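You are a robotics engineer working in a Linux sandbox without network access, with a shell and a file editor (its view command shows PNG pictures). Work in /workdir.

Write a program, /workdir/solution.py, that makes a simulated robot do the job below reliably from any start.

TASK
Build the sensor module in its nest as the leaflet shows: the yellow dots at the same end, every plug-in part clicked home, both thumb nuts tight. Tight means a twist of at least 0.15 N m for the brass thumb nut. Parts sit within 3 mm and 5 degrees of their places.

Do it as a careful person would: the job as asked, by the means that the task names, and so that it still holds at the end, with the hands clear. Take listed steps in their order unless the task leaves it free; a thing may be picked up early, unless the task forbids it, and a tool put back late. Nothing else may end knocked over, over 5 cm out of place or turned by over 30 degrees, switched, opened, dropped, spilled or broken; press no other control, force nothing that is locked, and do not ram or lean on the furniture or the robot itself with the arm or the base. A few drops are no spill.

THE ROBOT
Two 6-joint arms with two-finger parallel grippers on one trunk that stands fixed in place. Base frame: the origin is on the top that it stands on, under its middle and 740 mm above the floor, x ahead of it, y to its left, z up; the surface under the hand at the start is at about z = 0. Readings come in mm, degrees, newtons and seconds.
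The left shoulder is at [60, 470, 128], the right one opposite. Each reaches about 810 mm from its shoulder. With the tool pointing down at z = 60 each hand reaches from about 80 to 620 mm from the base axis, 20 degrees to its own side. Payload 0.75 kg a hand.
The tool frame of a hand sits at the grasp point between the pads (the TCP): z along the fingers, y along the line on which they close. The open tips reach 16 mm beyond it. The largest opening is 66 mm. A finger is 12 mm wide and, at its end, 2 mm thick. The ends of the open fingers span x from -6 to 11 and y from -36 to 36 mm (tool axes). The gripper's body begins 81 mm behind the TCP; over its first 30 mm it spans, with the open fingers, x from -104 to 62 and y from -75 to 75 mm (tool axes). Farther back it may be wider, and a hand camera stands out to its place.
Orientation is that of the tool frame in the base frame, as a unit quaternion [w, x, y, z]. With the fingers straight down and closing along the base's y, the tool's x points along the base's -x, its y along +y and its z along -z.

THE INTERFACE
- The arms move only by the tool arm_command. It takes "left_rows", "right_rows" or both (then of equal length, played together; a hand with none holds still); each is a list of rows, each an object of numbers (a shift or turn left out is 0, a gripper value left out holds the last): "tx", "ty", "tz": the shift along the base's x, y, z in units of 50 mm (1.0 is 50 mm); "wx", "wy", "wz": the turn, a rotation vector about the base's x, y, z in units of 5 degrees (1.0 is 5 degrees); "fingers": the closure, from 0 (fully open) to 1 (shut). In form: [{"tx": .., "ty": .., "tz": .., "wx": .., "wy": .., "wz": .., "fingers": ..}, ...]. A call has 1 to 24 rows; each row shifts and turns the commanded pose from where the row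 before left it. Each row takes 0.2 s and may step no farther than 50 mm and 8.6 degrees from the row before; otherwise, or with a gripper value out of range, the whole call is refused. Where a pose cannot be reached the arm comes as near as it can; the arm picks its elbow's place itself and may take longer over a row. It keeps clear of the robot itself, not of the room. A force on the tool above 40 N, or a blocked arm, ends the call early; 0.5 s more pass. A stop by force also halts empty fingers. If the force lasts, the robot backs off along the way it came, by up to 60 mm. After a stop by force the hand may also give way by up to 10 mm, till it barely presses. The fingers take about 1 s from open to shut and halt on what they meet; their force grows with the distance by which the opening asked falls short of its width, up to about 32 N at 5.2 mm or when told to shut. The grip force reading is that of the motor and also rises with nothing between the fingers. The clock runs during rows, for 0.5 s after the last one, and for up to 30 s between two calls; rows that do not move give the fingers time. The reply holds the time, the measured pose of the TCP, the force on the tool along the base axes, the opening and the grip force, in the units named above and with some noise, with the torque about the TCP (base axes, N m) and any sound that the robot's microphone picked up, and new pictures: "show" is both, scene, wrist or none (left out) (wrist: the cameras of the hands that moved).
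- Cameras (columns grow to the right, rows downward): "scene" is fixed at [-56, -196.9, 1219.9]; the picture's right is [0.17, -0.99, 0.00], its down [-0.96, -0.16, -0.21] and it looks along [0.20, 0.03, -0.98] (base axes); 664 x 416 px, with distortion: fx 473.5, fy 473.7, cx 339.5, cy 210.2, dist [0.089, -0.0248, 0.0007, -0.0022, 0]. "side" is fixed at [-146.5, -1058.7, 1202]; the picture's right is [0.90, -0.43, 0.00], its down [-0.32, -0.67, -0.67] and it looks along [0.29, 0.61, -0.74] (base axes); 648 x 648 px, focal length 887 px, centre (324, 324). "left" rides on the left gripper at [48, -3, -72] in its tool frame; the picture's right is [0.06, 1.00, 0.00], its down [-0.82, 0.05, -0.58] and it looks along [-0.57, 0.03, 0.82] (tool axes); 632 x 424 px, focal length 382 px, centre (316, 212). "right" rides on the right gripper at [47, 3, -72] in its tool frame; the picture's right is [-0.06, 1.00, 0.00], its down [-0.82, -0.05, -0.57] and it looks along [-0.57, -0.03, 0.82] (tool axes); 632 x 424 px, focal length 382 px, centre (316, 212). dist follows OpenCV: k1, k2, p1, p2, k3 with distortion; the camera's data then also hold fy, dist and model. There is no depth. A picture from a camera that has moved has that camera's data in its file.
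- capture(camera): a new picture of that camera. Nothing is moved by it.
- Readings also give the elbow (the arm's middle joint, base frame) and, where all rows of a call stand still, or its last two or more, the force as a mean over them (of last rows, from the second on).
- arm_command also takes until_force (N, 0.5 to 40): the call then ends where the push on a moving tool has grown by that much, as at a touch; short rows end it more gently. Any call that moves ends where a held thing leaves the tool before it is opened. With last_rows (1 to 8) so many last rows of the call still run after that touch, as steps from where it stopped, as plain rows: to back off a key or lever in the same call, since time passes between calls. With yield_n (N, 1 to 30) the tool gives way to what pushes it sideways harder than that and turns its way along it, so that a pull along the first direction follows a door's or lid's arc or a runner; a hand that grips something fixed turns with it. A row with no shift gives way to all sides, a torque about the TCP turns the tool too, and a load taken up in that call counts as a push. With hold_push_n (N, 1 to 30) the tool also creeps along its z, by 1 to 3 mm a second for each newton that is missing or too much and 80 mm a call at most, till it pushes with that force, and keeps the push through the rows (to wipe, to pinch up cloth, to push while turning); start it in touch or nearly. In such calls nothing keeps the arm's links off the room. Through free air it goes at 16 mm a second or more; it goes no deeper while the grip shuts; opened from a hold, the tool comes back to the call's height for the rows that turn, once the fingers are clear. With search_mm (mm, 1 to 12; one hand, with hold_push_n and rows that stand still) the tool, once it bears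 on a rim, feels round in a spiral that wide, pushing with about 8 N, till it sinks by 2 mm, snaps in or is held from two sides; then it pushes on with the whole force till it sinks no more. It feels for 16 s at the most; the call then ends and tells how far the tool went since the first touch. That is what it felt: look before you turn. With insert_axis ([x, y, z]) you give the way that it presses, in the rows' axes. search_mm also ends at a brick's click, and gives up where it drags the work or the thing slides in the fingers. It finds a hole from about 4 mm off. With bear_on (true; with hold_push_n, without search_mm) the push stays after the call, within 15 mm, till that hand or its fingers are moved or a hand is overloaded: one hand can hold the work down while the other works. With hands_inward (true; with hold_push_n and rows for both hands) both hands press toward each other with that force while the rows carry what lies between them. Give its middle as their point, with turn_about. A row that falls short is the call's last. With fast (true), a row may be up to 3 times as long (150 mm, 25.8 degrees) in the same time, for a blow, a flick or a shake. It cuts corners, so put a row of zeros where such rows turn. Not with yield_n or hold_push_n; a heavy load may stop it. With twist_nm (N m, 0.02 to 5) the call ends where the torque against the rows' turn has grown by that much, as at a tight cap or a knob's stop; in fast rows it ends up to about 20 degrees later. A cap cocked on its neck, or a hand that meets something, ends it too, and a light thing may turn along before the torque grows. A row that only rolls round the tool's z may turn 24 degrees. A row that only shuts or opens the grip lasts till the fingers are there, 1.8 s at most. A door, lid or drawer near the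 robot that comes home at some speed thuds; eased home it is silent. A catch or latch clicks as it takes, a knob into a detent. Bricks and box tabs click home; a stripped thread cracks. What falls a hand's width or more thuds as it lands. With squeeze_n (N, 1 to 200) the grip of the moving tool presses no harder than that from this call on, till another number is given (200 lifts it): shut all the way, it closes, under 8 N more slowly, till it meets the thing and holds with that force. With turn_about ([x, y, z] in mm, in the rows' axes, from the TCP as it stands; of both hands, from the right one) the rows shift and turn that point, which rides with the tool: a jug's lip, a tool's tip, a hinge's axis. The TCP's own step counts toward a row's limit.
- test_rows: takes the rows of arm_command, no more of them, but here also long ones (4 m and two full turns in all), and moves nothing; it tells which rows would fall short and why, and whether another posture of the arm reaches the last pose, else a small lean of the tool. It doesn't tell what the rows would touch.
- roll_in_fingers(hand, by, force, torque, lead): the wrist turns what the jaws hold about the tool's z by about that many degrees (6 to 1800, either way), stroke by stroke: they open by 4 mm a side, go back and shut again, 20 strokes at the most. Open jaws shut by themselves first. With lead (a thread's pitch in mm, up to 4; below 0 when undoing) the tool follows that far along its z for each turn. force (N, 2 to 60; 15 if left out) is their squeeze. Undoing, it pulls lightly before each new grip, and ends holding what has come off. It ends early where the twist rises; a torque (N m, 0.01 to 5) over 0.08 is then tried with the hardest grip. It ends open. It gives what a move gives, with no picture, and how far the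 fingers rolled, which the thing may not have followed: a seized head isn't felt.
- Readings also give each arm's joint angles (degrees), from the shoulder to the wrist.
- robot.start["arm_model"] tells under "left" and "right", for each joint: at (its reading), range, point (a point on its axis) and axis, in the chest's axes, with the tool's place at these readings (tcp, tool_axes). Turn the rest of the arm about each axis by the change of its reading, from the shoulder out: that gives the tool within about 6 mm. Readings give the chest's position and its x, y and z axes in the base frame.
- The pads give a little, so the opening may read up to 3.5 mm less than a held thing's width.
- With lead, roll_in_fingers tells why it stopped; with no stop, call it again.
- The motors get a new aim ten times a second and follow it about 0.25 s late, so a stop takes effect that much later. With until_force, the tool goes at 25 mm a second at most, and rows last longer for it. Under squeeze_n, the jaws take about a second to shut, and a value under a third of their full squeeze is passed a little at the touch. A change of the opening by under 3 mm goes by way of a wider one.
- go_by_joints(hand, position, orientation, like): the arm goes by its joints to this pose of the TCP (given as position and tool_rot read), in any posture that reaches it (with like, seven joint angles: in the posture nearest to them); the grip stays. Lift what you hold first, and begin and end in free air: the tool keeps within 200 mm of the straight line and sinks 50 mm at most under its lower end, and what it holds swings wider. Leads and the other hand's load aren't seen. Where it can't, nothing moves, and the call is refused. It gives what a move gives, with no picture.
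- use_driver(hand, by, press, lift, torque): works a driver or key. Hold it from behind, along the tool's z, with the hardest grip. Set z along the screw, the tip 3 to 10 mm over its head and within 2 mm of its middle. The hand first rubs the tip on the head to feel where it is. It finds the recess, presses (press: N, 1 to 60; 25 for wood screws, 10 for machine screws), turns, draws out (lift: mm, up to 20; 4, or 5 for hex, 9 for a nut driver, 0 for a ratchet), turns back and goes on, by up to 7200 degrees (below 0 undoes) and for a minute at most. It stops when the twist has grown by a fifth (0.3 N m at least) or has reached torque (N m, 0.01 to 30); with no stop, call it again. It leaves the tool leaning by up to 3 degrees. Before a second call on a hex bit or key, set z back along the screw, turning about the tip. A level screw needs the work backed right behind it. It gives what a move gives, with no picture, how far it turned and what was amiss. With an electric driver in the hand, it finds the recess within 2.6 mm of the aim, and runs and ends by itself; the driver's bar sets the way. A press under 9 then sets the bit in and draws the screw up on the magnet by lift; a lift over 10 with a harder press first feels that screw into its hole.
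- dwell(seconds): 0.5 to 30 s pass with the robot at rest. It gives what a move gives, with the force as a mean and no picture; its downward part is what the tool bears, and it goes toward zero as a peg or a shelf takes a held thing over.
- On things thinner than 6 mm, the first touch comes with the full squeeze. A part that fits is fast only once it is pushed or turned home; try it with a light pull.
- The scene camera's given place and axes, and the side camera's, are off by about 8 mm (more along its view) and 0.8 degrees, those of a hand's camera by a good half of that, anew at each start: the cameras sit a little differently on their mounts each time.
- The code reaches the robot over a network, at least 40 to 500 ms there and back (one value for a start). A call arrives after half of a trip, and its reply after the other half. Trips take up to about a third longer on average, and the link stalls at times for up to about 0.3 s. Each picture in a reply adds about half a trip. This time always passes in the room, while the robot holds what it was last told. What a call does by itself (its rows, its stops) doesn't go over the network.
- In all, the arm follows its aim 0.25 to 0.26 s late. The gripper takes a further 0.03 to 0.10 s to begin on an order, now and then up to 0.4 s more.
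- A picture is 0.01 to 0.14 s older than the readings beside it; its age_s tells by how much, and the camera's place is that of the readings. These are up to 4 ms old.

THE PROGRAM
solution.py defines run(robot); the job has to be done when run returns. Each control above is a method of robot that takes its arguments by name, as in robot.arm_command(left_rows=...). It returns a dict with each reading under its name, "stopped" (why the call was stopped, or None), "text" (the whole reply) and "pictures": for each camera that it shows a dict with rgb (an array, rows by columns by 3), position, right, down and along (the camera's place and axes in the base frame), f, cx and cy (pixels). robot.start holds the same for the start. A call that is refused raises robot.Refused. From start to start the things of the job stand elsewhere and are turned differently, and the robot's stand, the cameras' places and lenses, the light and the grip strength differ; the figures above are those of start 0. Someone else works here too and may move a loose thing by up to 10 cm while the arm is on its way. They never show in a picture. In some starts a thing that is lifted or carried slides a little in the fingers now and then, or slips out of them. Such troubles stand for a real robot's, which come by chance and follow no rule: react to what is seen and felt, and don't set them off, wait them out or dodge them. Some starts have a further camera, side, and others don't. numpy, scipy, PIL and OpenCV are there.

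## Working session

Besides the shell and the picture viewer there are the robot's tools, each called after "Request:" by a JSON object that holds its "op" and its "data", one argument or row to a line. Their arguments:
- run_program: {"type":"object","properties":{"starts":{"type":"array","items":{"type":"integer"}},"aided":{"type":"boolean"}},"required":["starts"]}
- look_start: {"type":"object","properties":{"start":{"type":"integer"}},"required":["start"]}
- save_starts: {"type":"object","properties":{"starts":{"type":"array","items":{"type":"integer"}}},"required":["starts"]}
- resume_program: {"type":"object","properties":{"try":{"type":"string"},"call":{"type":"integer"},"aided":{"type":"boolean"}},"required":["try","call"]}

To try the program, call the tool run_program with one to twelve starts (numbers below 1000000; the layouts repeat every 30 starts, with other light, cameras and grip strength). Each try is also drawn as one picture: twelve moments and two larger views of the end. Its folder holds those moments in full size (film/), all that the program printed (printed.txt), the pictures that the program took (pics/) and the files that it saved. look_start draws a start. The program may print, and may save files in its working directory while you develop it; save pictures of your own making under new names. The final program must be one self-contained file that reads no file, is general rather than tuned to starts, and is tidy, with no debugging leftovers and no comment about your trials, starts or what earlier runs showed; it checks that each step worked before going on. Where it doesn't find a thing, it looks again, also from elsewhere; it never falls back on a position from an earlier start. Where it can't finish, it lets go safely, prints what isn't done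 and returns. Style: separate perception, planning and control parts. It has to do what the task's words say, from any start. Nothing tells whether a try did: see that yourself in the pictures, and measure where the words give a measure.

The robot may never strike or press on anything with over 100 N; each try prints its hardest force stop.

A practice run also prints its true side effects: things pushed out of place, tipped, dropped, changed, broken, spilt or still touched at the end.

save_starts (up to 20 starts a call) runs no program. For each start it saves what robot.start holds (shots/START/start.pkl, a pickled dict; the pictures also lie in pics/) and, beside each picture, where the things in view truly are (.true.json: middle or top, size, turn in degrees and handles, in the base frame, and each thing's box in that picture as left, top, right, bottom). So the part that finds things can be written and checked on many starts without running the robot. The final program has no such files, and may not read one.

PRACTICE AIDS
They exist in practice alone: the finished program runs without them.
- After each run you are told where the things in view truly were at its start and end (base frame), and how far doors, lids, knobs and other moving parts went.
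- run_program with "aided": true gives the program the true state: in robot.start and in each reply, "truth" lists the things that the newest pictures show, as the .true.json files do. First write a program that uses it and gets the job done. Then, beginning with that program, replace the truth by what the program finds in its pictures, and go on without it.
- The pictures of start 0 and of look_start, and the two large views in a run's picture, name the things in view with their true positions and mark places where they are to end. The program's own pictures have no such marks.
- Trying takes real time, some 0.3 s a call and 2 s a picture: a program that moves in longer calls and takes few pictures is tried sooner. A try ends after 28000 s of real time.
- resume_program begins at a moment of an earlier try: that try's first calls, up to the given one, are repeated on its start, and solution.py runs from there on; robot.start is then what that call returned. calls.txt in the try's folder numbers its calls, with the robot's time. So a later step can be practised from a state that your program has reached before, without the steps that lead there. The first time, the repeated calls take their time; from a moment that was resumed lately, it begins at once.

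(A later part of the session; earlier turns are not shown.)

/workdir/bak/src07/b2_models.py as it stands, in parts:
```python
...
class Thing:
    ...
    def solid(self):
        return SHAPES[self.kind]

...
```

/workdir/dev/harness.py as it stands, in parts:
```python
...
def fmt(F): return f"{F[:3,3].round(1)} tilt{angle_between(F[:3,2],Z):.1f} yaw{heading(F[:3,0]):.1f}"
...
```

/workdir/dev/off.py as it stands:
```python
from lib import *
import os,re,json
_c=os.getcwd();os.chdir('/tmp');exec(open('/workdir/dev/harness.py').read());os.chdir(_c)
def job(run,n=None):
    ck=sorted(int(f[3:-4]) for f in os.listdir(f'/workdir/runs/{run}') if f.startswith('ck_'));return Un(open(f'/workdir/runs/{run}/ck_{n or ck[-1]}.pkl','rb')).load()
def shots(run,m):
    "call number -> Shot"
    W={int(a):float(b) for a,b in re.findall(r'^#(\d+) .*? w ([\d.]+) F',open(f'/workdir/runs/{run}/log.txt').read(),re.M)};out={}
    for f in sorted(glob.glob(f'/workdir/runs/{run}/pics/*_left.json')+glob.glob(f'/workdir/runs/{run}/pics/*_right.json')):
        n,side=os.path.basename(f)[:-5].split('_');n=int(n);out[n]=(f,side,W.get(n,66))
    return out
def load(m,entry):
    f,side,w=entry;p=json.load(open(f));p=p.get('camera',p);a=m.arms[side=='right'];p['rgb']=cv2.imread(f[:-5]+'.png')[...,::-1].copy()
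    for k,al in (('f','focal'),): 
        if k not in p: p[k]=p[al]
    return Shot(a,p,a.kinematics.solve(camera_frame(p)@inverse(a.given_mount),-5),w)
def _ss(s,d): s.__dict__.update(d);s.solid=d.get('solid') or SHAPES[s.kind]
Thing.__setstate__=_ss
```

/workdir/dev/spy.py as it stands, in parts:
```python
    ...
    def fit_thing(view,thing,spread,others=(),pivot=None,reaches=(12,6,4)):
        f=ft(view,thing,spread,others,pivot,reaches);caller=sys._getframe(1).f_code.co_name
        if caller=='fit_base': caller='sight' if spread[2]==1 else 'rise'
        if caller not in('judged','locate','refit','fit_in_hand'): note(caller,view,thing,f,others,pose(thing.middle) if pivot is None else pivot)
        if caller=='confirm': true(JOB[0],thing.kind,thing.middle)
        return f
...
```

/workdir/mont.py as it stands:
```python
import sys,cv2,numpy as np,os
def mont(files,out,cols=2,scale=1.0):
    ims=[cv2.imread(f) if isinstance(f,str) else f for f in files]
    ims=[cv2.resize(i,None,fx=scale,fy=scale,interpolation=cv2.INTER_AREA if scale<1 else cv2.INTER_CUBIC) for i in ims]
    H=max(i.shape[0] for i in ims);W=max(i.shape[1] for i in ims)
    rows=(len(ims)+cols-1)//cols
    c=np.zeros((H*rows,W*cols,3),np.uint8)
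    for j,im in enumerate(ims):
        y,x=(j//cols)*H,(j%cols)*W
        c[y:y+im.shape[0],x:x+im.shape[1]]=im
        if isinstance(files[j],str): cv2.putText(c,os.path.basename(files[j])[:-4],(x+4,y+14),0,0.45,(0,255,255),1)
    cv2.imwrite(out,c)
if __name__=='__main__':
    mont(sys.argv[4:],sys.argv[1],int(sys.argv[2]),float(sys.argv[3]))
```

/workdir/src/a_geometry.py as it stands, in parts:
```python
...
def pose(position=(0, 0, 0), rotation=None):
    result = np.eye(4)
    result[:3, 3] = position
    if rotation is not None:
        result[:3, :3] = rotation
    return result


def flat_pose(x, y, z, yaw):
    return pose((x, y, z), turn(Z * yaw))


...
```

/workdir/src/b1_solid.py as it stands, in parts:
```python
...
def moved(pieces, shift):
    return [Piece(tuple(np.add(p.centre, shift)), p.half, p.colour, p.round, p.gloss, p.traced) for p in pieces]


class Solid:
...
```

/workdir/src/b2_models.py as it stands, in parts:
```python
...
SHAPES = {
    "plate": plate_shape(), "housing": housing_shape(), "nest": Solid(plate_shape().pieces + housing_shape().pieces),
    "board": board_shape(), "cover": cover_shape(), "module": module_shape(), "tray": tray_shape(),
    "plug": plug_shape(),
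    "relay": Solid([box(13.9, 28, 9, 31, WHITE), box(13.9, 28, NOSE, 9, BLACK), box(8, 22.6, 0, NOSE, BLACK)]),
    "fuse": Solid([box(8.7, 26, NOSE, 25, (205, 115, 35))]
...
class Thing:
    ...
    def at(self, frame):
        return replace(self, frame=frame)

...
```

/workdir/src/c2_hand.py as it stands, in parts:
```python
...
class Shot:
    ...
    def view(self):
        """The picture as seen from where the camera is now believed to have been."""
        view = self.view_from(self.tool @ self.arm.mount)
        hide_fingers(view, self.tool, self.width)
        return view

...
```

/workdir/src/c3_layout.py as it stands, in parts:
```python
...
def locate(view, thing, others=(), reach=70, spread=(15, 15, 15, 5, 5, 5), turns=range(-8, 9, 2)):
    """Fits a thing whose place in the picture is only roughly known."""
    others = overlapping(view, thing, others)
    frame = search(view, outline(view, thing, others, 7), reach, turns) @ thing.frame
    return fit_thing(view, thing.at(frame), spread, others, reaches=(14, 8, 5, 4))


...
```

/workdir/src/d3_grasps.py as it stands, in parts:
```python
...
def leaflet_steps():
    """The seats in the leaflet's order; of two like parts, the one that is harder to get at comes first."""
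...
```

View /workdir/runs/049_start132/film.png

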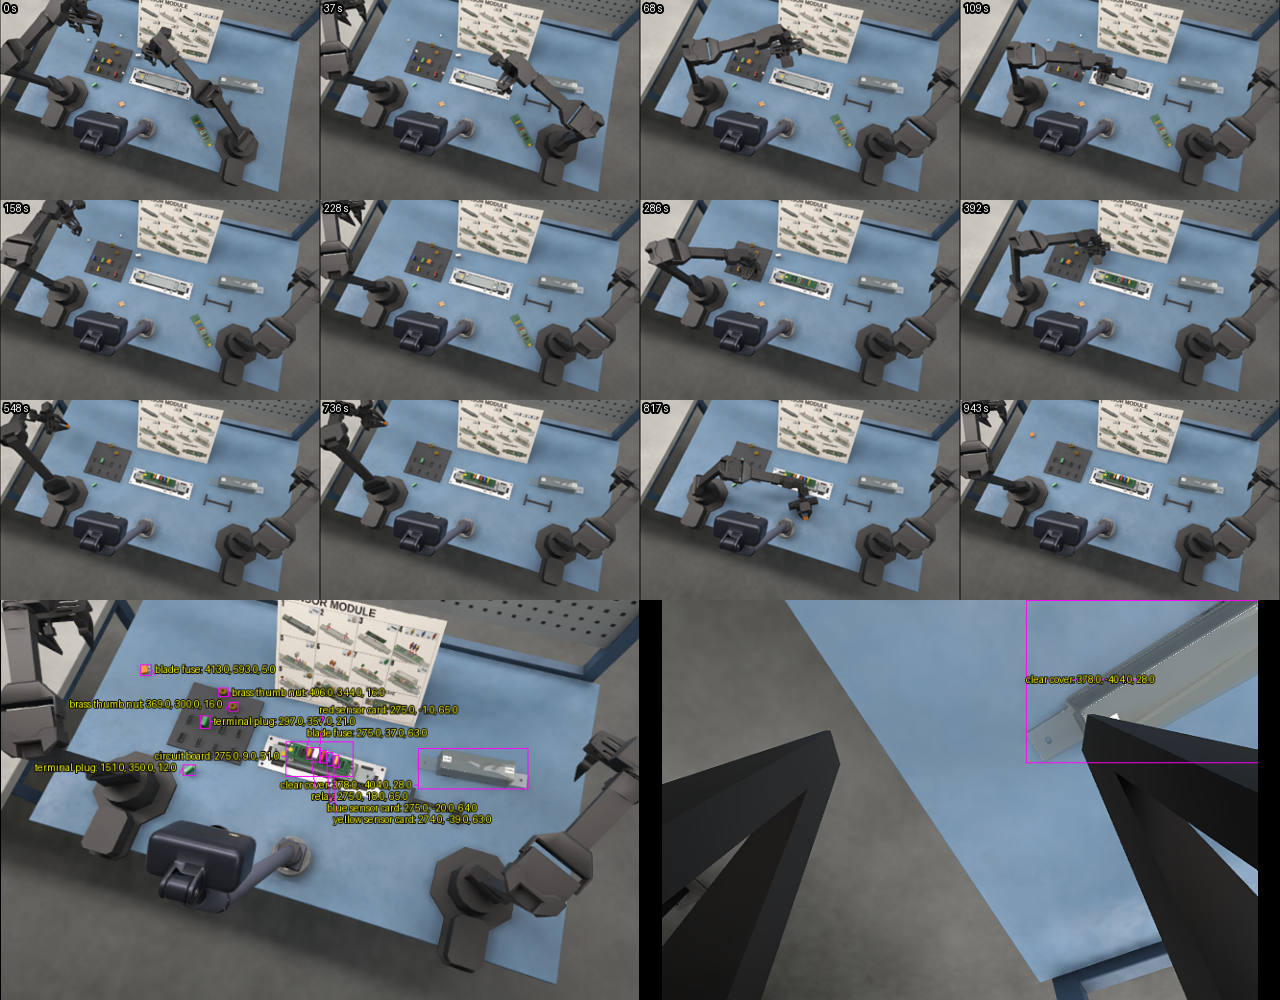

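```bash
cd /workdir/runs/049_start132; python ../../mont.py /tmp/m.png 3 0.8 pics/249_left.png pics/260_left.png pics/288_left.png pics/302_left.png pics/303_left.png pics/306_left.png pics/311_left.png pics/321_left.png pics/339_left.png; sed -n 225,285p calls.txt | tr '\n' ';' | cut -c1-2500; cd ../049_start130; python ../../mont.py /tmp/m2.png 4 0.62 pics/{326,328,329,334,335,336,341,343,348,349,350,356,357,361,362,363,368,369,375,376}_left.png
```

```text
225 481.0 s arm_command;226 482.1 s arm_command;227 483.4 s arm_command;228 485.2 s arm_command;229 489.4 s arm_command;230 491.0 s arm_command;231 492.1 s arm_command;232 493.2 s arm_command;233 494.3 s arm_command;234 495.4 s arm_command;235 497.3 s arm_command;236 501.2 s arm_command;237 502.6 s arm_command;238 503.7 s arm_command;239 504.8 s arm_command;240 505.9 s arm_command;241 507.0 s arm_command;242 508.2 s arm_command;243 510.1 s arm_command;244 516.3 s arm_command;245 517.8 s arm_command;246 519.6 s arm_command;247 520.7 s arm_command;248 521.9 s arm_command;249 523.4 s arm_command;250 528.1 s arm_command;251 529.2 s arm_command;252 530.3 s arm_command;253 531.4 s arm_command;254 532.5 s arm_command;255 533.6 s arm_command;256 534.7 s arm_command;257 535.8 s arm_command;258 536.9 s arm_command;259 537.8 s arm_command;260 539.5 s arm_command;261 547.5 s arm_command;262 548.6 s arm_command;263 549.9 s arm_command;264 551.0 s arm_command;265 552.1 s arm_command;266 553.2 s arm_command;267 554.9 s arm_command;268 557.9 s arm_command;269 561.0 s arm_command;270 562.3 s arm_command;271 563.4 s arm_command;272 564.5 s arm_command;273 565.6 s arm_command;274 566.7 s arm_command;275 568.5 s arm_command;276 574.8 s arm_command;277 576.2 s arm_command;278 584.4 s arm_command;279 585.9 s arm_command;280 587.1 s arm_command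;281 588.2 s arm_command;282 589.3 s arm_command;283 590.4 s arm_command;284 592.1 s arm_command;285 594.9 s arm_command;
```

View /tmp/m.png

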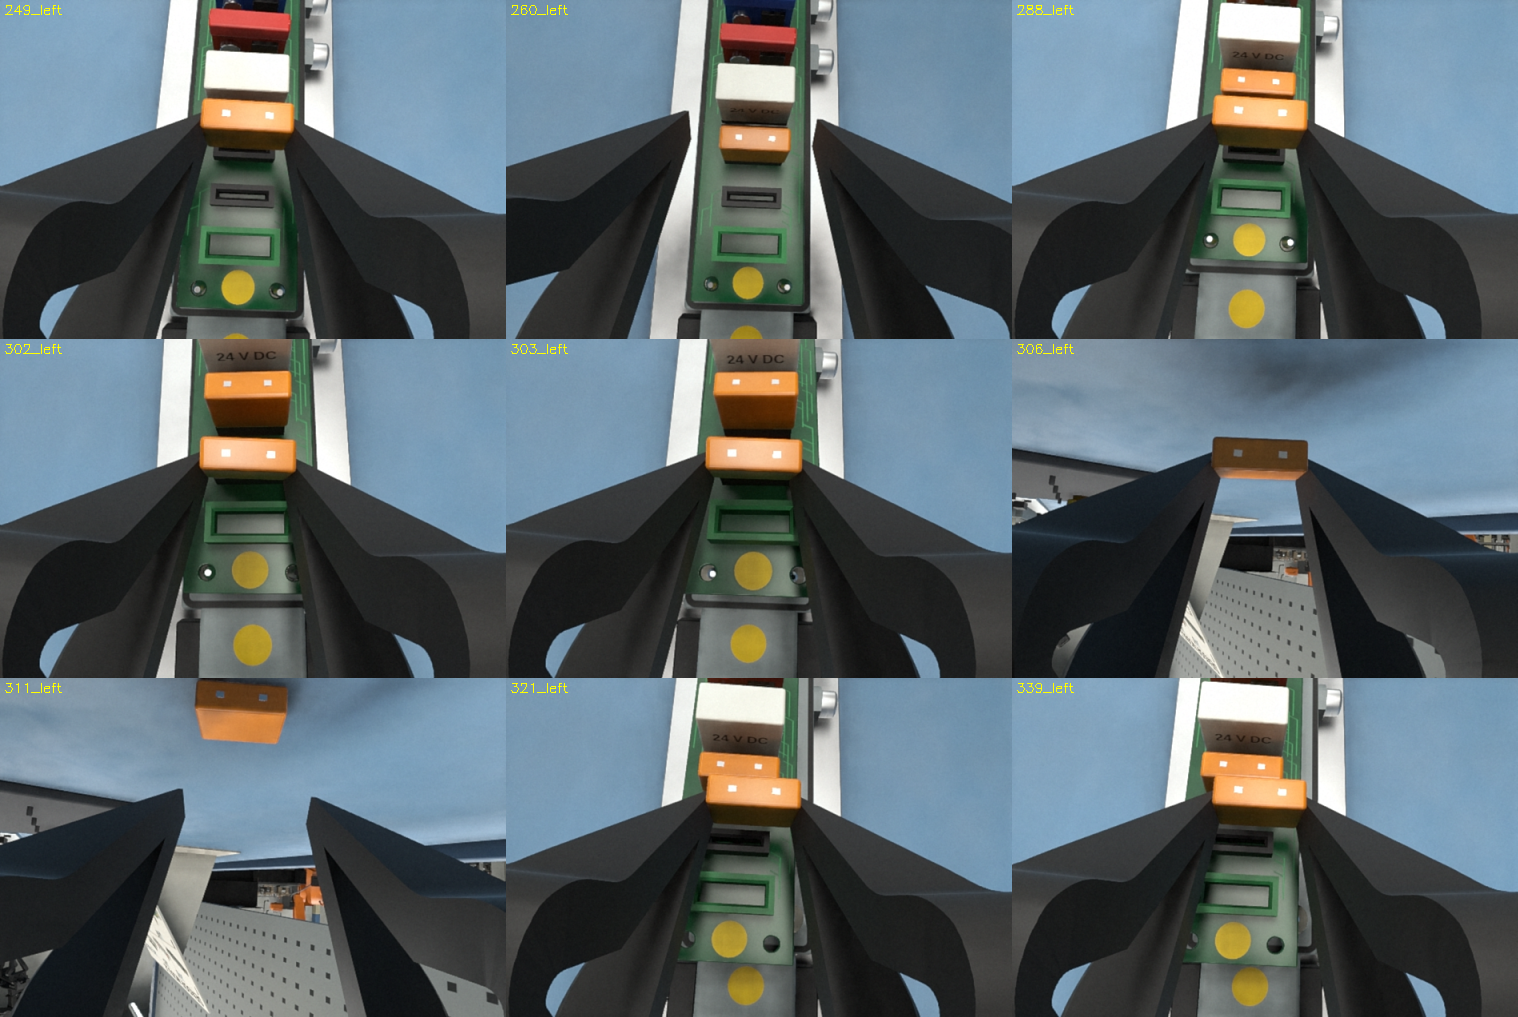

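View /tmp/m2.png

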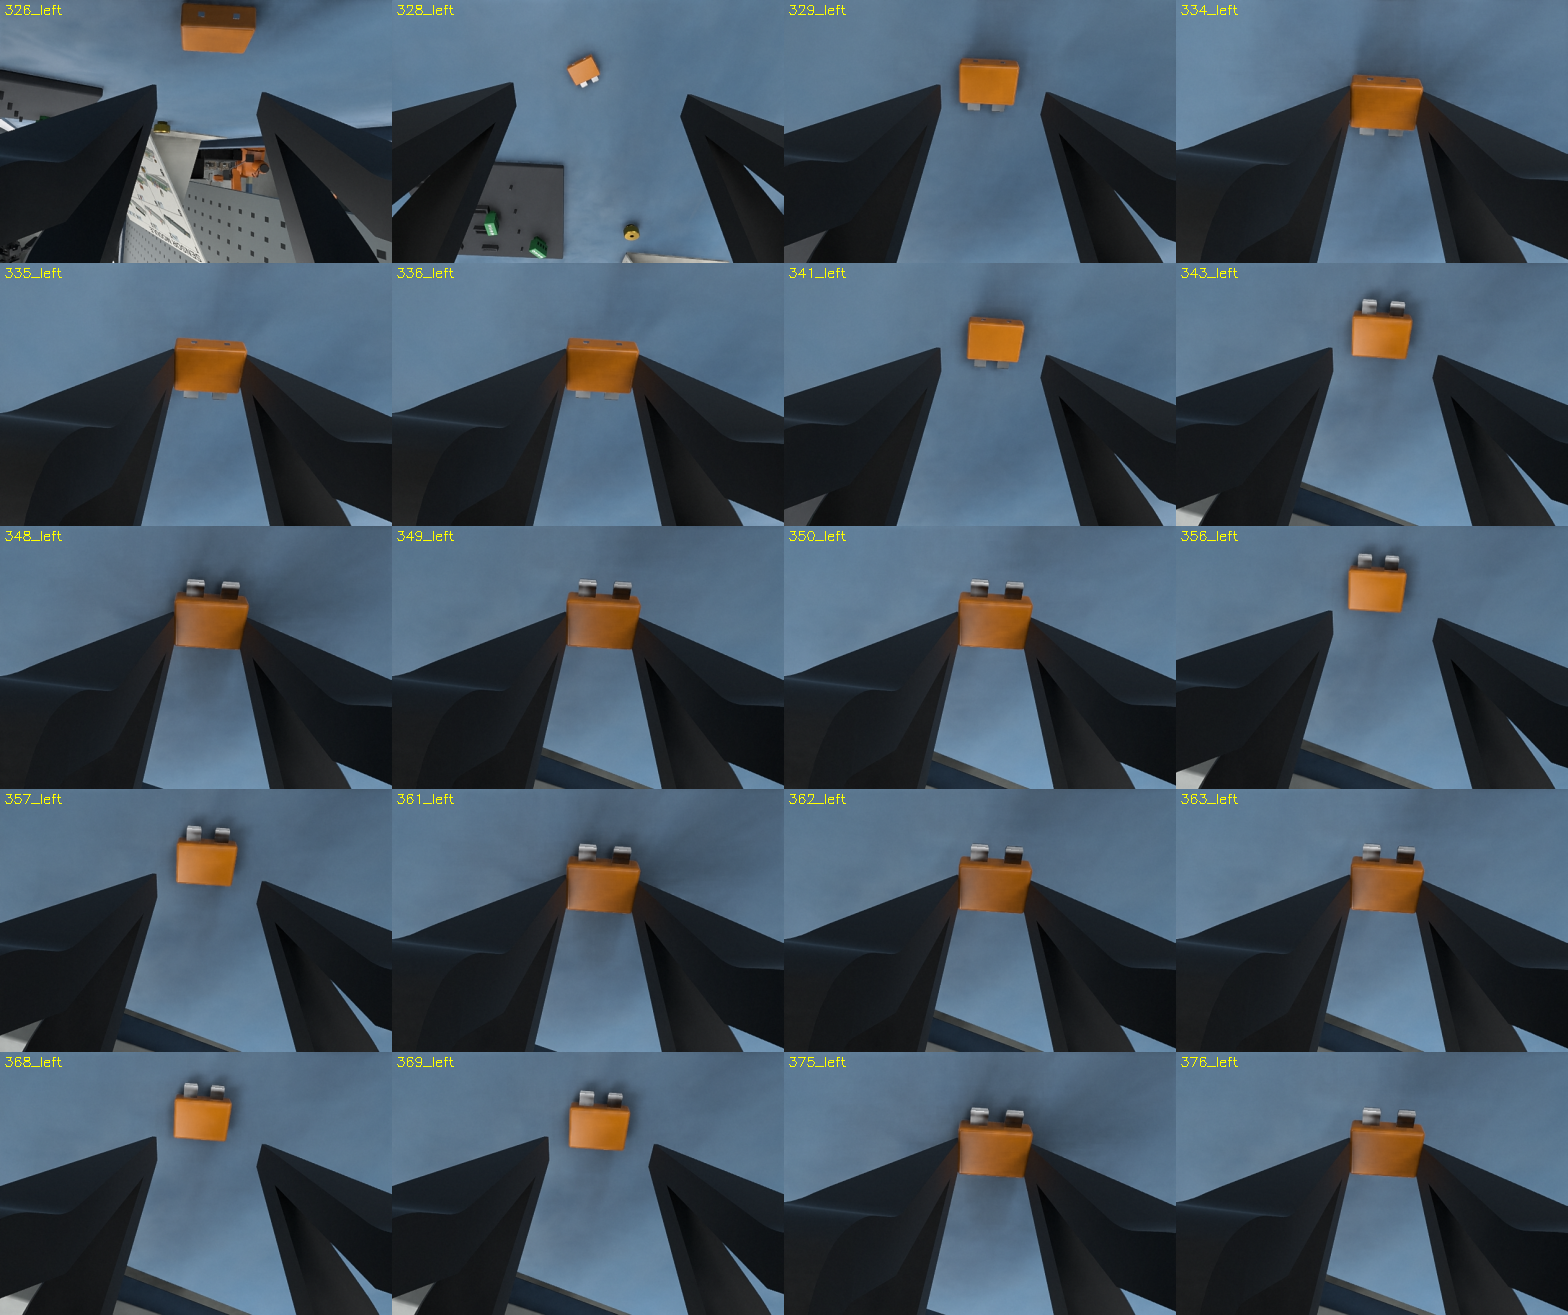

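```bash
cd /workdir && grep -n "POST_TOP *=\|POST_TOP,\|NOSE *=\|NOSE,\|SPACER_HEIGHT,\|PCB,.*=" src/b2_models.py | head; sed -n 1,14p src/b2_models.py; cat > dev/t96.py <<'EOF'
from off import *
m=job('036_start72');R='/workdir/runs/049_start132/pics/%03d_left.json'
a=m.arms[0]
def raw(n):
    f=R%n;p=json.load(open(f));p=p.get('camera',p);p['rgb']=cv2.imread(f[:-5]+'.png')[...,::-1].copy()
    p.setdefault('f',p.get('focal'));return load(m,(f,'left',26)),p
board=Thing('board',flat_pose(270,0,42,90))
for yaw in (90,-90):
    b=Thing('board',flat_pose(270,0,42,yaw))
    b.solid=Solid(b.solid.pieces)
    sh,p=raw(288);f=locate(sh.view(),b,[],70,(8,8,8,3,3,3));print(yaw,f.support,fmt(f.frame))
    if f.support>getattr(board,'s',0): board=b.at(f.frame);board.s=f.support
steps=leaflet_steps();seats=[s for s in steps if s.on=='board']
for s in seats[:5]: board.solid=Solid(board.solid.pieces+moved(SHAPES[s.kind].pieces,s.frame[:3,3]))
seat=seats[5]
sh,p=raw(288);f=fit_thing(sh.view(),board,(5,5,5,2,2,2),[],pose((board.frame@seat.frame)[:3,3]),(20,10,6,4));board=board.at(f.frame)
for n in (288,302,303,321):
    sh,p=raw(n)
    for spread,re in (((3,3,4,1,2,1),(20,10,6,4)),((3,3,6,1,4,1),(30,14,6,4))):
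        f=fit_thing(sh.view(),board,spread,[],pose((board.frame@seat.frame)[:3,3]),re)
        print(n,np.round(p['position'],1),round(f.support,2),fmt(f.frame@seat.frame))
EOF
cd dev && python t96.py; cd ..; grep -h -i "caught\|fit fit_base" runs/03[13456]*/log.txt | head -5; sed -n 1,60p dev/spy.py | cut -c1-220
```

```text
7:POST_TOP, STUD_TOP = HOUSING_TOP + 21.5, HOUSING_TOP + 19.6
10:SPACER_HEIGHT, PCB, SOCKET_TOP, NOSE = 14.0, 1.6, 8.6, 6.0
44:    pieces += [cylinder(3.9, top, POST_TOP, (75, 85, 90), x, y) for x, y in POSTS]
51:    pieces = [box(180, 45.8, 0, PCB, (40, 90, 52), gloss=True), cylinder(12.4, PCB, PCB + 0.05, DOT, -82.3)]
93:    pieces = [box(13, 28, NOSE, 23, GREEN), box(7.2, 23.4, 0, NOSE, GREEN)]
120:    "relay": Solid([box(13.9, 28, 9, 31, WHITE), box(13.9, 28, NOSE, 9, BLACK), box(8, 22.6, 0, NOSE, BLACK)]),
121:    "fuse": Solid([box(8.7, 26, NOSE, 25, (205, 115, 35))]
122:                  + [box(2, 6.2, 0, NOSE, STEEL, 0, y, gloss=True) for y in (-6.1, 6.1)]
126:    "spacer": bored([cylinder(12, 0, SPACER_HEIGHT, WHITE)], 4.5, SPACER_HEIGHT, (50, 55, 60)),
# =============================================================================
# Shapes: the things of the job. The module's x runs from the yellow dot to the far end
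# =============================================================================

PLATE_TOP = 6.0
HOUSING_TOP = PLATE_TOP + 22.0
POST_TOP, STUD_TOP = HOUSING_TOP + 21.5, HOUSING_TOP + 19.6
POSTS = [(x, y) for x in (-83.0, 83.0) for y in (-15.0, 15.0)]
STUDS = (-132.5, 132.5)
SPACER_HEIGHT, PCB, SOCKET_TOP, NOSE = 14.0, 1.6, 8.6, 6.0
EAR, THREAD_TOP, NUT_SEAT = 3.0, HOUSING_TOP + 11.0, HOUSING_TOP + 5.0
TRAY_TOP, HOLDER_TOP = 8.0, 15.0

BLACK, SLATE, STEEL, WHITE = (40, 40, 42), (64, 64, 66), (170, 170, 172), (212, 212, 207)
90 0.13560615478980412 [276.2  -3.8  43.6] tilt6.4 yaw90.5
-90 0.13823123187685238 [276.2  -2.   41.1] tilt7.3 yaw-92.1
288 [268.3  83.7 163.1] 0.35 [279.   44.9  57.5] tilt0.1 yaw-90.3
288 [268.3  83.7 163.1] 0.35 [279.   44.9  57.5] tilt0.1 yaw-90.3
302 [268.1  83.2 152.1] 0.33 [278.3  43.9  62.1] tilt1.9 yaw-90.6
302 [268.1  83.2 152.1] 0.18 [277.4  43.2  53.3] tilt4.2 yaw-91.4
303 [272.3  84.8 163.2] 0.14 [279.7  41.6  59.4] tilt0.8 yaw-88.6
303 [272.3  84.8 163.2] 0.16 [278.   42.5  64.4] tilt6.8 yaw-90.3
321 [268.7  84.3 162. ] 0.19 [281.9  40.4  49.6] tilt1.1 yaw-90.7
321 [268.7  84.3 162. ] 0.19 [281.9  40.4  49.6] tilt1.1 yaw-90.7
  CAUGHT False
  CAUGHT False
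  CAUGHT False
  CAUGHT False
  CAUGHT True
def true(job,kind,near):
    T=[t for t in job.robot.last.get('truth',[]) if kind.split()[0] in t['name'] and 'rest' not in t['name'] and 'kit' not in t['name']]
    if T: t=min(T,key=lambda t:norm(np.array(t['centre'])-near));say('  TRUE',t['centre'],'tilt',t['tilt'],'yaw',t['yaw'],t['foot_top_z'])
import resource
T0=time.time();JOB=[None];LIMIT=[4];TILT=[0];SOFT=[0];ASIDE=[0];SKIP=[3]
def _spy():
    g=globals();ft=g['fit_thing']
    def note(tag,view,thing,f,others,pv):
        d=difference(inverse(pv)@f.frame@inverse(thing.frame)@pv,np.eye(4));name=snap(view,[Thing(thing.kind,f.frame)],tag+'_'+thing.kind,[o for o in others if o is not thing])
        say('  fit',tag,thing.kind,f'sup{f.support:.2f} n{f.count}',d.round(1),name)
        pickle.dump(dict(n=JOB[0].robot.n,frame=view.frame,thing=(thing.kind,thing.frame,thing.light),others=[(o.kind,o.frame) for o in others if o is not thing],result=f.frame,pivot=pv),open('shots/'+name[:4]+'.fit','wb
    def fit_thing(view,thing,spread,others=(),pivot=None,reaches=(12,6,4)):
        f=ft(view,thing,spread,others,pivot,reaches);caller=sys._getframe(1).f_code.co_name
        if caller=='fit_base': caller='sight' if spread[2]==1 else 'rise'
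        if caller not in('judged','locate','refit','fit_in_hand'): note(caller,view,thing,f,others,pose(thing.middle) if pivot is None else pivot)
        if caller=='confirm': true(JOB[0],thing.kind,thing.middle)
        return f
    g['fit_thing']=fit_thing;rf=g['refit'];ih=g['fit_in_hand']
    def refit(view,thing,others):
        f=rf(view,thing,others);note('refit',view,thing,f,others,pose(thing.middle));return f
    def fit_in_hand(shot,thing,others):
        f=ih(shot,thing,others);note('hand',shot.view() if thing.kind in LARGE else shot.grip_view(),thing,f,others,shot.tool@pose(PAD));return f
    fo=Imprint.follow
    def follow(s,shot):
        M,l=fo(s,shot);d=difference(inverse(pose(PAD))@M@pose(PAD),np.eye(4));say(f'  follow l{l:.2f}',*([] if norm(d)<.01 else ['MOVED' if norm(d)>1.2 else '',d[[0,2,4]].round(1)]));return M,l
    Imprint.follow=follow;li=g['lean_in_socket']
    def lean_in_socket(view,thing,others):
        a=li(view,thing,others);say(f'  LEAN {a:.1f}');true(JOB[0],thing.kind,thing.middle);return a
    g['lean_in_socket']=lean_in_socket
    g['refit']=refit;g['fit_in_hand']=fit_in_hand;st=Arm.step
    def step(s,target,*a,**k):
        if a: k['look']=True
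        st(s,target,*a,**k);say('     miss',difference(s.tool,target))
        if a: say('  PULL',round(norm(a[0])),s.tool[:3,3].round(1),s.width,JOB[0].robot.last['left_contact_force'],JOB[0].robot.last['right_contact_force']);true(JOB[0],'spacer',s.tool[:3,3])
    Arm.step=step;pm=g['plan_move'];tr=Arm.trace;HOME=[np.eye(4)]
    def trace(s,stations,**k):
        if stations[-1][1]<0: k['look']=True
        tr(s,stations,**k);say('     miss',difference(s.tool,HOME[0]),'H')
        if stations[-1][1]<0: say('  PULL',stations[-1][1],s.tool[:3,3].round(1),JOB[0].robot.last['right_contact_force']);true(JOB[0],'spacer',s.tool[:3,3]);true(JOB[0],'red',s.tool[:3,3])
    Arm.trace=trace;en=Fitter.enter
    def enter(s,arm,home,seat):
        if TILT[0] and seat.on=='board': pv=s.bench.built_in('board').frame@seat.frame;TILT[0]*=-1;home=pv@pose(rotation=turn(Y*TILT[0]))@inverse(pv)@home
        HOME[0]=home;r=en(s,arm,home,seat);say('  ENTER',r,difference(arm.tool,home)[:3].round(1));return r
    Fitter.enter=enter;pr=Fitter.press;ca=Fitter.caught
    def press(s,arm,home):
        if SOFT[0] and sys._getframe(1).f_code.co_name=='put_in': say('  (press skipped)');return
        HOME[0]=home;pr(s,arm,home)
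    def caught(s,*a): r=ca(s,*a);say('  CAUGHT',r);return r
    Fitter.press=press;Fitter.caught=caught;si=Fitter.sits;pi=Fitter.put_in;rng=np.random.default_rng()
    def sits(s,arm,home):
        r=si(s,arm,home);say('  SITS',r,s.held.kind,s.robot.n,'seat',(home@s.grasp)[:3,3].round(1));true(s,s.held.kind,(home@s.grasp)[:3,3]);return r
    def put_in(s,arm,home,seat,shot):
        if ASIDE[0] and seat.kind in ROUND and getattr(seat,'tried',0)<ASIDE[0]:
            seat.tried=getattr(seat,'tried',0)+1;d=rng.uniform(3,5.5)*turn(Z*rng.uniform(0,360))[:,0];say('  INJECT',d.round(1));home=shifted(home,d)
        return pi(s,arm,home,seat,shot)
    Fitter.sits=sits;Fitter.put_in=put_in
    def plan_move(*a,**k):
        t=time.process_time();m=pm(*a,**k);say('  plan',m.take.key[0],*map(int,m.take.key[1:]),'final' if m.final else fmt(m.goal),f'cost{m.take.cost:.1f}+{m.give.cost:.1f} open{m.take.opening:.0f},{m.give.opening:.0f} t
    g['plan_move']=plan_move;fi=Job.fill;fd=Job.find;ins=Job.inspect;rc=Job.recover
    def fill(s,seat): JOB[0]=s;checkpoint(s,seat.kind);say('=====',seat.kind,f"t{s.robot.last['clock']:.0f} cpu{time.process_time():.0f} real{time.time()-T0:.0f} rss{resource.getrusage(0).ru_maxrss>>10}");NS[1]=0;fi(s,se
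```

```bash
cd /workdir/runs/049_start130; python ../../mont.py /tmp/m2.png 4 0.62 pics/{307,308,309,311,312,318,319,320,325,326}_left.png pics/{271,272}_right.png; cat ../../src/e1_arm.py | sed -n 60,220p
```

```text
        """The newest picture of the hand's camera."""
        if self.side not in (self.reply.get("pictures") or {}):
            self.play([STILL], look=True)
        return Shot(self, self.reply["pictures"][self.side], self.reading, self.width)

    def anchor(self):
        """Gives the arm a commanded pose that is known here, at the place where it is."""
        command = self.aim(self.joints, 0)
        target = self.kinematics.forward(command)
        orientation = np.roll(Rotation.from_matrix(target[:3, :3]).as_quat(), 1)
        self.take(self.robot.go_by_joints(hand=self.side, position=target[:3, 3].tolist(),
                                          orientation=orientation.tolist(), like=self.reply[self.side + "_joint angles"]))
        self.command, self.bias = command, np.zeros(6)

    def regain(self):
        """If the commanded pose isn't known, lifts the hand into free air and anchors it there."""
        if self.command is None:
            with contextlib.suppress(Setback):
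                self.play([{"tz": 0.3}] * int(np.clip((150 - self.tool[2, 3]) / 15, 1, 5)))
            self.anchor()

    def aim(self, joints, ways, force=None):
        """The command that brings the joints there, moving the given ways and exerting a force."""
        weight = self.kinematics.weight(joints)
        command = joints - self.offsets + self.bias + self.SAG_BASE + self.SAG * weight
        if force is not None:
            torques = np.degrees(self.kinematics.jacobian(joints)[:3].T @ force) / 1000
            command = command + torques / self.STIFFNESS
        return command + ways * (self.FRICTION + self.FRICTION_UNDER_LOAD * np.abs(weight))

    def rows_to(self, commands, stride):
        rows, last = [], self.command
        for command in commands:
            for count in itertools.count(1):
                frames = [self.kinematics.forward(joints) for joints in np.linspace(last, command, count + 1)]
                steps = [difference(after, before) for before, after in zip(frames, frames[1:])]
                if all(norm(step[:3]) <= stride and norm(step[3:]) <= 8.4 for step in steps):
                    break
            rows += [dict(zip(ROW_KEYS, (step / ROW_UNITS).tolist())) for step in steps]
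            last = command
        return rows

    def play(self, rows, look=False, **options):
        """Plays rows and notes what is heard meanwhile; after a stop, neither arm's commanded pose is known."""
        for first in range(0, len(rows), 24):
            show = "wrist" if look and first + 24 >= len(rows) else "none"
            self.take(self.robot.arm_command(**{self.side + "_rows": rows[first:first + 24]}, show=show, **options))
            self.heard += "".join(line for line in self.reply["text"].splitlines() if line.startswith("heard"))
            if self.reply["stopped"] or "out of reach" in self.reply["text"]:
                self.command = self.partner.command = None
                self.partner.take(self.reply)
                raise Setback(f"the {self.side} arm stopped: {self.reply['stopped'] or 'out of reach'}")

    def send(self, commands, opening=None, stride=48.0, rest=0, **options):
        if self.command is None:
            self.anchor()
        rows = self.rows_to(commands, stride) + [STILL] * rest
        if opening is not None:
            rows[0] = {**rows[0], **fingers_row(opening)}
        self.command = commands[-1]
        self.play(rows, **options)

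    def travel(self, path, **options):
        """Follows a path of joint angles."""
        self.bias = np.zeros(6)
        ways = np.sign(np.diff([self.joints, *path], axis=0))
        self.send([self.aim(joints, way) for joints, way in zip(path, ways)], **options)

    def step(self, target, force=None, free=True, **options):
        """A short, exact move: joints that are there already get their command midway in their friction."""
        joints = self.solve(target)
        ways = np.sign(joints - self.joints) * (np.abs(joints - self.joints) > 0.03)
        middle = (self.joints + joints) / 2
        self.send([self.aim(middle, ways, force), self.aim(joints, ways, force)], **options)
        self.bias += 0.5 * free * np.abs(ways) * (joints - self.joints).clip(-0.8, 0.8)

    def trace(self, stations, **options):
        """Leads the tool through poses, a row for each, pressing down with the force given for each."""
        path = [self.joints] + [self.solve(tool) for tool, _ in stations]
        ways, commands = np.zeros(6), []
        for before, joints, (_, force) in zip(path, path[1:], stations):
            ways = np.where(np.abs(joints - before) > 0.03, np.sign(joints - before), ways)
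            commands.append(self.aim(joints, ways, -Z * force))
        self.send(commands, **options)

    def roll_rows(self, angle, stride=23.5):
        """Rows that turn the hand about its own axis and nothing else."""
        count = int(abs(angle) / stride) + 1
        axis = self.kinematics.forward(self.reading if self.command is None else self.command)[:3, 2]
        if self.command is not None:
            self.command = self.command + np.r_[np.zeros(5), angle * self.kinematics.signs[5]]
        return [dict(zip(ROW_KEYS[3:], (axis * angle / count / ROW_UNITS[3:]).tolist()))] * count

    def rewind_rows(self, tool, angle):
        """Rows that roll the hand to an angle from a pose; they centre it there anew if its command is known."""
        if self.command is None:
            return self.roll_rows(wrapped(heading(self.tool[:3, 0]) - heading(tool[:3, 0])) + angle)
        joints = self.solve(tool)
        command = self.aim(joints, 0.5 * np.sign(joints - self.joints))
        roll, command[5] = (command[5] - self.command[5]) * self.kinematics.signs[5], self.command[5]
        rows, self.command = self.rows_to([command], 48.0), command
        return rows + self.roll_rows(roll + angle)

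    def wring(self, angle, torque):
        """Turns the hand slowly about its own axis; tells whether the torque against it grew by so much."""
        try:
            self.play(self.roll_rows(angle, 6.0), twist_nm=torque)
        except Setback:
            if "torque grew" not in self.reply["text"]:
                raise
            return True
        return False

    def grip(self, opening, **options):
        self.play([fingers_row(opening)], **options)
```

View /tmp/m2.png

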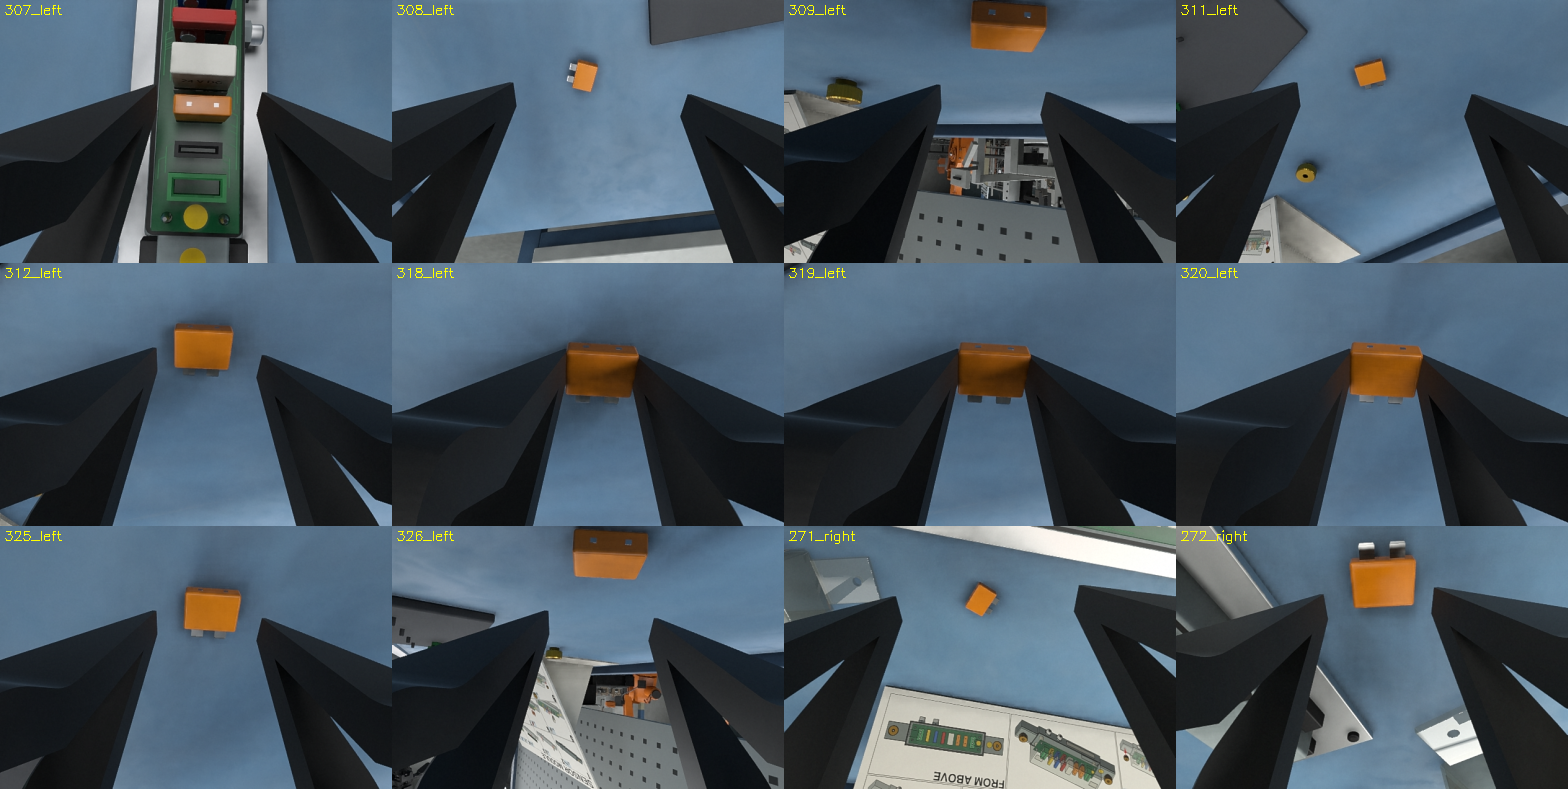

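```bash
cd /workdir; grep -h "fit refit fuse" runs/03[1346]*/log.txt | awk '{print substr($4,4)}' | sort -n | awk '{a[NR]=$1} END{print NR; for(i=1;i<=20;i++) printf a[i]" "; print a[int(NR/2)]}'; grep -h -B7 "CAUGHT" runs/03[1346]*/log.txt | grep -E "CAUGHT|rise|miss" | cut -c1-100 | head -120; python - <<'EOF'
import cv2,numpy as np
R='/workdir/runs/049_start132/pics/%03d_left.png'
ims=[cv2.resize(cv2.imread(R%n)[110:400,220:400],None,fx=2.6,fy=2.6,interpolation=cv2.INTER_CUBIC) for n in (288,302,303)]
cv2.imwrite('/tmp/m.png',np.hstack(ims))
EOF
```

```text
79
0.45 0.48 0.50 0.52 0.53 0.54 0.54 0.54 0.55 0.55 0.56 0.57 0.57 0.58 0.59 0.59 0.60 0.60 0.60 0.60 0.66
     miss [ 1.23  4.8   3.8  -0.01 -0.33  0.29] H
     miss [-0.07  0.22  0.61  0.06 -0.04  0.03]
  fit rise board sup0.44 n434 [2.2 0.8 1.2 0.1 0.1 0.3] v092_rise_board.jpg
  fit rise board sup0.51 n412 [2.2 1.3 1.  0.4 0.1 0.6] v093_rise_board.jpg
  CAUGHT False
     miss [ 0.28  3.55 -2.77  1.37  0.51 -0.68] H
     miss [ 0.07  0.38  0.51  0.16  0.01 -0.06]
  fit rise board sup0.47 n314 [0.8 2.3 0.6 0.6 0.1 0.4] v035_rise_board.jpg
  fit rise board sup0.41 n439 [ 0.5  1.1  0.2  0.6 -0.   0.3] v036_rise_board.jpg
  CAUGHT False
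     miss [ 2.13 -2.42 -2.38  0.97 -1.57 -0.42] H
     miss [-0.02 -0.22  0.58 -0.02 -0.08  0.03]
  fit rise board sup0.49 n241 [ 1.8 -2.2  1.1 -0.1  0.1 -0.2] v042_rise_board.jpg
  fit rise board sup0.48 n215 [ 1.4  0.2  0.6  0.2 -0.2 -0.6] v043_rise_board.jpg
  CAUGHT False
     miss [ 3.06 -1.37  1.44  1.1  -2.97 -2.62] H
     miss [-0.36 -0.18  1.38 -0.01  0.01 -0.1 ]
  fit rise board sup0.52 n507 [ 2.2 -2.3  2.2 -0.2  0.3 -0.3] v072_rise_board.jpg
  fit rise board sup0.46 n462 [ 2.4 -1.9  1.4 -0.1  0.7  0. ] v073_rise_board.jpg
  CAUGHT False
  fit rise board sup0.58 n495 [ 1.  -0.6  0.5 -0.2 -0.3 -0.1] v036_rise_board.jpg
  fit rise board sup0.53 n553 [ 0.5 -0.3  6.2 -2.7  0.3 -0.3] v037_rise_board.jpg
     miss [ 0.43 -1.57  0.68 -0.44 -0.02  0.06] H
  CAUGHT True
  fit rise board sup0.54 n533 [ 1.5 -0.6  1.2  0.9  0.1 -0. ] v045_rise_board.jpg
  fit rise board sup0.47 n618 [ 1.4 -0.1  8.7 -2.8  0.2 -0.1] v046_rise_board.jpg
     miss [-0.62  1.09 -0.15 -0.07 -0.18 -0.23] H
  CAUGHT True
  fit rise board sup0.46 n908 [ 0.7 -0.9  1.3 -0.8  0.7 -0.1] v054_rise_board.jpg
  fit rise board sup0.43 n1017 [ 0.2 -0.   3.5 -1.6  0.9 -0.1] v055_rise_board.jpg
     miss [-0.9   1.46 -0.13 -0.38 -0.12 -0.19] H
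  CAUGHT True
     miss [ 0.62  0.19  3.2  -0.44 -0.52 -0.32] H
  fit rise board sup0.40 n348 [-0.   0.8  0.5  0.5  0.5 -0. ] v062_rise_board.jpg
  fit rise board sup0.30 n550 [ 0.1  2.1  2.3  0.1  0.3 -0.2] v063_rise_board.jpg
  CAUGHT False
     miss [-0.26 -0.32  0.42 -0.21 -0.11 -0.06] H
  fit rise board sup0.21 n512 [-2.7  0.6  0.9 -0.3 -0.7 -0. ] v089_rise_board.jpg
  fit rise board sup0.23 n489 [-3.7  1.1  1.  -0.3 -1.   0.6] v090_rise_board.jpg
  CAUGHT False
     miss [ 0.45 -0.63  1.19 -0.31 -0.03  0.23] H
  fit rise board sup0.23 n463 [-3.5  0.9  0.8 -0.5 -0.7  0.3] v092_rise_board.jpg
  fit rise board sup0.23 n482 [-4.2  2.7  1.3 -0.1 -0.8  0.3] v093_rise_board.jpg
  CAUGHT False
     miss [-0.89 -0.1   0.85 -0.31 -0.23 -0.22] H
  fit rise board sup0.22 n473 [-3.9  2.5  1.2 -0.4 -1.1  0.3] v095_rise_board.jpg
  fit rise board sup0.22 n487 [-4.6  3.1  1.4 -0.2 -0.8  0.5] v096_rise_board.jpg
  CAUGHT False
     miss [ 0.86 -0.88  2.5  -0.45 -0.12  0.18] H
  fit rise board sup0.22 n476 [-4.5  2.9  1.4 -0.4 -0.8  0.6] v098_rise_board.jpg
  fit rise board sup0.23 n496 [-4.4  2.7  1.1 -0.  -0.6  0.4] v099_rise_board.jpg
  CAUGHT False
     miss [ 1.12 -1.33  0.79 -0.24 -0.2  -0.13] H
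  fit rise board sup0.23 n461 [-4.3  2.3  1.  -0.5 -0.8  0.1] v101_rise_board.jpg
  fit rise board sup0.23 n488 [-4.4  2.9  1.3 -0.1 -0.9  0.5] v102_rise_board.jpg
  CAUGHT False
     miss [-0.62 -0.64  1.15 -0.58 -0.24 -0.16] H
  fit rise board sup0.23 n479 [-4.4  2.8  1.3 -0.3 -0.9  0.4] v104_rise_board.jpg
  fit rise board sup0.24 n470 [-4.7  3.5  1.4 -0.2 -1.1  0.5] v105_rise_board.jpg
  CAUGHT False
     miss [ 0.04 -0.82  0.5  -0.34 -0.25 -0.32] H
  fit rise board sup0.23 n494 [-5.1  3.5  1.6 -0.1 -0.2  1. ] v107_rise_board.jpg
  fit rise board sup0.23 n487 [-5.1  3.2  1.5  0.  -0.7  0.4] v108_rise_board.jpg
  CAUGHT False
     miss [ 0.45 -1.02  2.11 -0.62 -0.23  0.22] H
  fit rise board sup0.22 n548 [-4.4  2.4  0.7  1.3  1.3 -0.6] v114_rise_board.jpg
  fit rise board sup0.22 n462 [-7.1 -3.5 -9.   1.3  0.1  0.2] v115_rise_board.jpg
  CAUGHT False
     miss [ 1.77 -3.78  4.55 -0.3  -0.15 -0.  ] H
     miss [ 0.19  0.49  0.5  -0.14 -0.06  0.03]
  fit rise board sup0.56 n499 [ 1.4  0.7  0.4 -0.1  0.2 -0.1] v037_rise_board.jpg
  fit rise board sup0.56 n627 [ 0.4  0.1  1.1 -0.1  0.7  0. ] v038_rise_board.jpg
  CAUGHT False
     miss [ 0.02  0.21 -0.5   0.06 -0.03  0.05]
  fit rise board sup0.54 n605 [-0.4 -0.5  1.9 -0.7 -0.1 -0.1] v067_rise_board.jpg
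  fit rise board sup0.54 n622 [-1.9 -0.9  8.2  1.8 -0.8  0.8] v068_rise_board.jpg
     miss [-2.34  0.98  3.75  0.39 -1.6  -0.83] H
  CAUGHT True
     miss [ 3.04 -6.18  5.53  0.05 -0.29 -0.13] H
     miss [ 0.91 -1.16  2.24 -0.27 -0.23 -0.01]
  fit rise board sup0.46 n410 [ 2.5  0.7 -0.2 -0.   0.2  0.3] v081_rise_board.jpg
  fit rise board sup0.49 n436 [ 2.6  0.2 -0.4  0.2  0.2  0.1] v082_rise_board.jpg
  CAUGHT False
     miss [-0.41  0.25 -0.9   0.02  0.12 -0.04]
     miss [ 0.08 -0.97  1.07 -0.1  -0.18 -0.02]
  fit rise board sup0.61 n693 [-0.8 -0.3  0.8 -0.1  0.2  0.2] v214_rise_board.jpg
  fit rise board sup0.58 n738 [ 0.1  1.2  1.  -0.3 -0.2  0.2] v215_rise_board.jpg
  CAUGHT False
     miss [-0.33 -1.14 -1.42 -0.15  0.28  0.07]
     miss [ 0.82 -0.58 -0.38 -0.18 -0.    0.01]
  fit rise board sup0.48 n342 [ 0.3  0.1  0.3  0.2  0.5 -0.8] v277_rise_board.jpg
  fit rise board sup0.51 n326 [ 1.7  1.3  0.5  0.4  0.6 -0.5] v278_rise_board.jpg
  CAUGHT False
     miss [ 0.11 -0.44  0.1  -0.18 -0.06  0.05]
  fit rise board sup0.57 n476 [ 1.   2.   0.4 -0.  -0.5  0.2] v174_rise_board.jpg
  fit rise board sup0.60 n587 [ 1.2 -0.2  4.9 -2.9  0.7  0.2] v175_rise_board.jpg
     miss [ 0.19 -1.93  1.38 -0.49 -0.31 -0.46] H
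  CAUGHT True
     miss [-0.27  0.06 -0.71  0.08  0.03 -0.39]
  fit rise board sup0.56 n552 [ 0.8  0.1  0.3 -0.1  0.4 -0.1] v189_rise_board.jpg
  fit rise board sup0.51 n628 [ 0.7  0.9  4.3 -1.9  0.5 -0.2] v190_rise_board.jpg
     miss [ 0.41 -0.08  2.93 -0.15 -0.2  -0.18] H
  CAUGHT True
     miss [ 0.39 -0.52  1.48 -0.26 -0.18 -0.08]
  fit rise board sup0.47 n345 [ 0.5  1.3 -0.2 -1.   0.5 -0. ] v239_rise_board.jpg
  fit rise board sup0.45 n491 [ 1.8  0.5  6.1  2.1  1.1 -0.2] v240_rise_board.jpg
     miss [ 1.8  -1.06  4.51 -1.09  0.07 -0.61] H
  CAUGHT True
     miss [-0.15  0.73 -1.67  0.04  0.17  0.07]
     miss [-0.39  0.83 -1.13  0.33 -0.04 -0.28]
  fit rise board sup0.52 n596 [-1.9  0.   0.9 -1.   0.6 -0.1] v259_rise_board.jpg
  fit rise board sup0.53 n559 [-1.6  0.4  0.4 -0.7  0.3 -0.2] v260_rise_board.jpg
  CAUGHT False
     miss [ 0.46 -0.44 -0.99 -0.04  0.23 -0.1 ]
  fit rise board sup0.56 n578 [-1.7  0.6  0.7 -0.7  0.3 -0.2] v262_rise_board.jpg
  fit rise board sup0.48 n575 [-1.3  0.3  4.2  1.1 -0.3 -0.2] v263_rise_board.jpg
     miss [-0.06 -0.91  4.04 -0.4  -0.54 -0.31] H
  CAUGHT True
     miss [ 0.69 -0.21 -0.31 -0.14 -0.02  0.01]
  fit rise board sup0.55 n480 [-0.8  0.   0.3 -0.5 -0.  -0.7] v282_rise_board.jpg
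```

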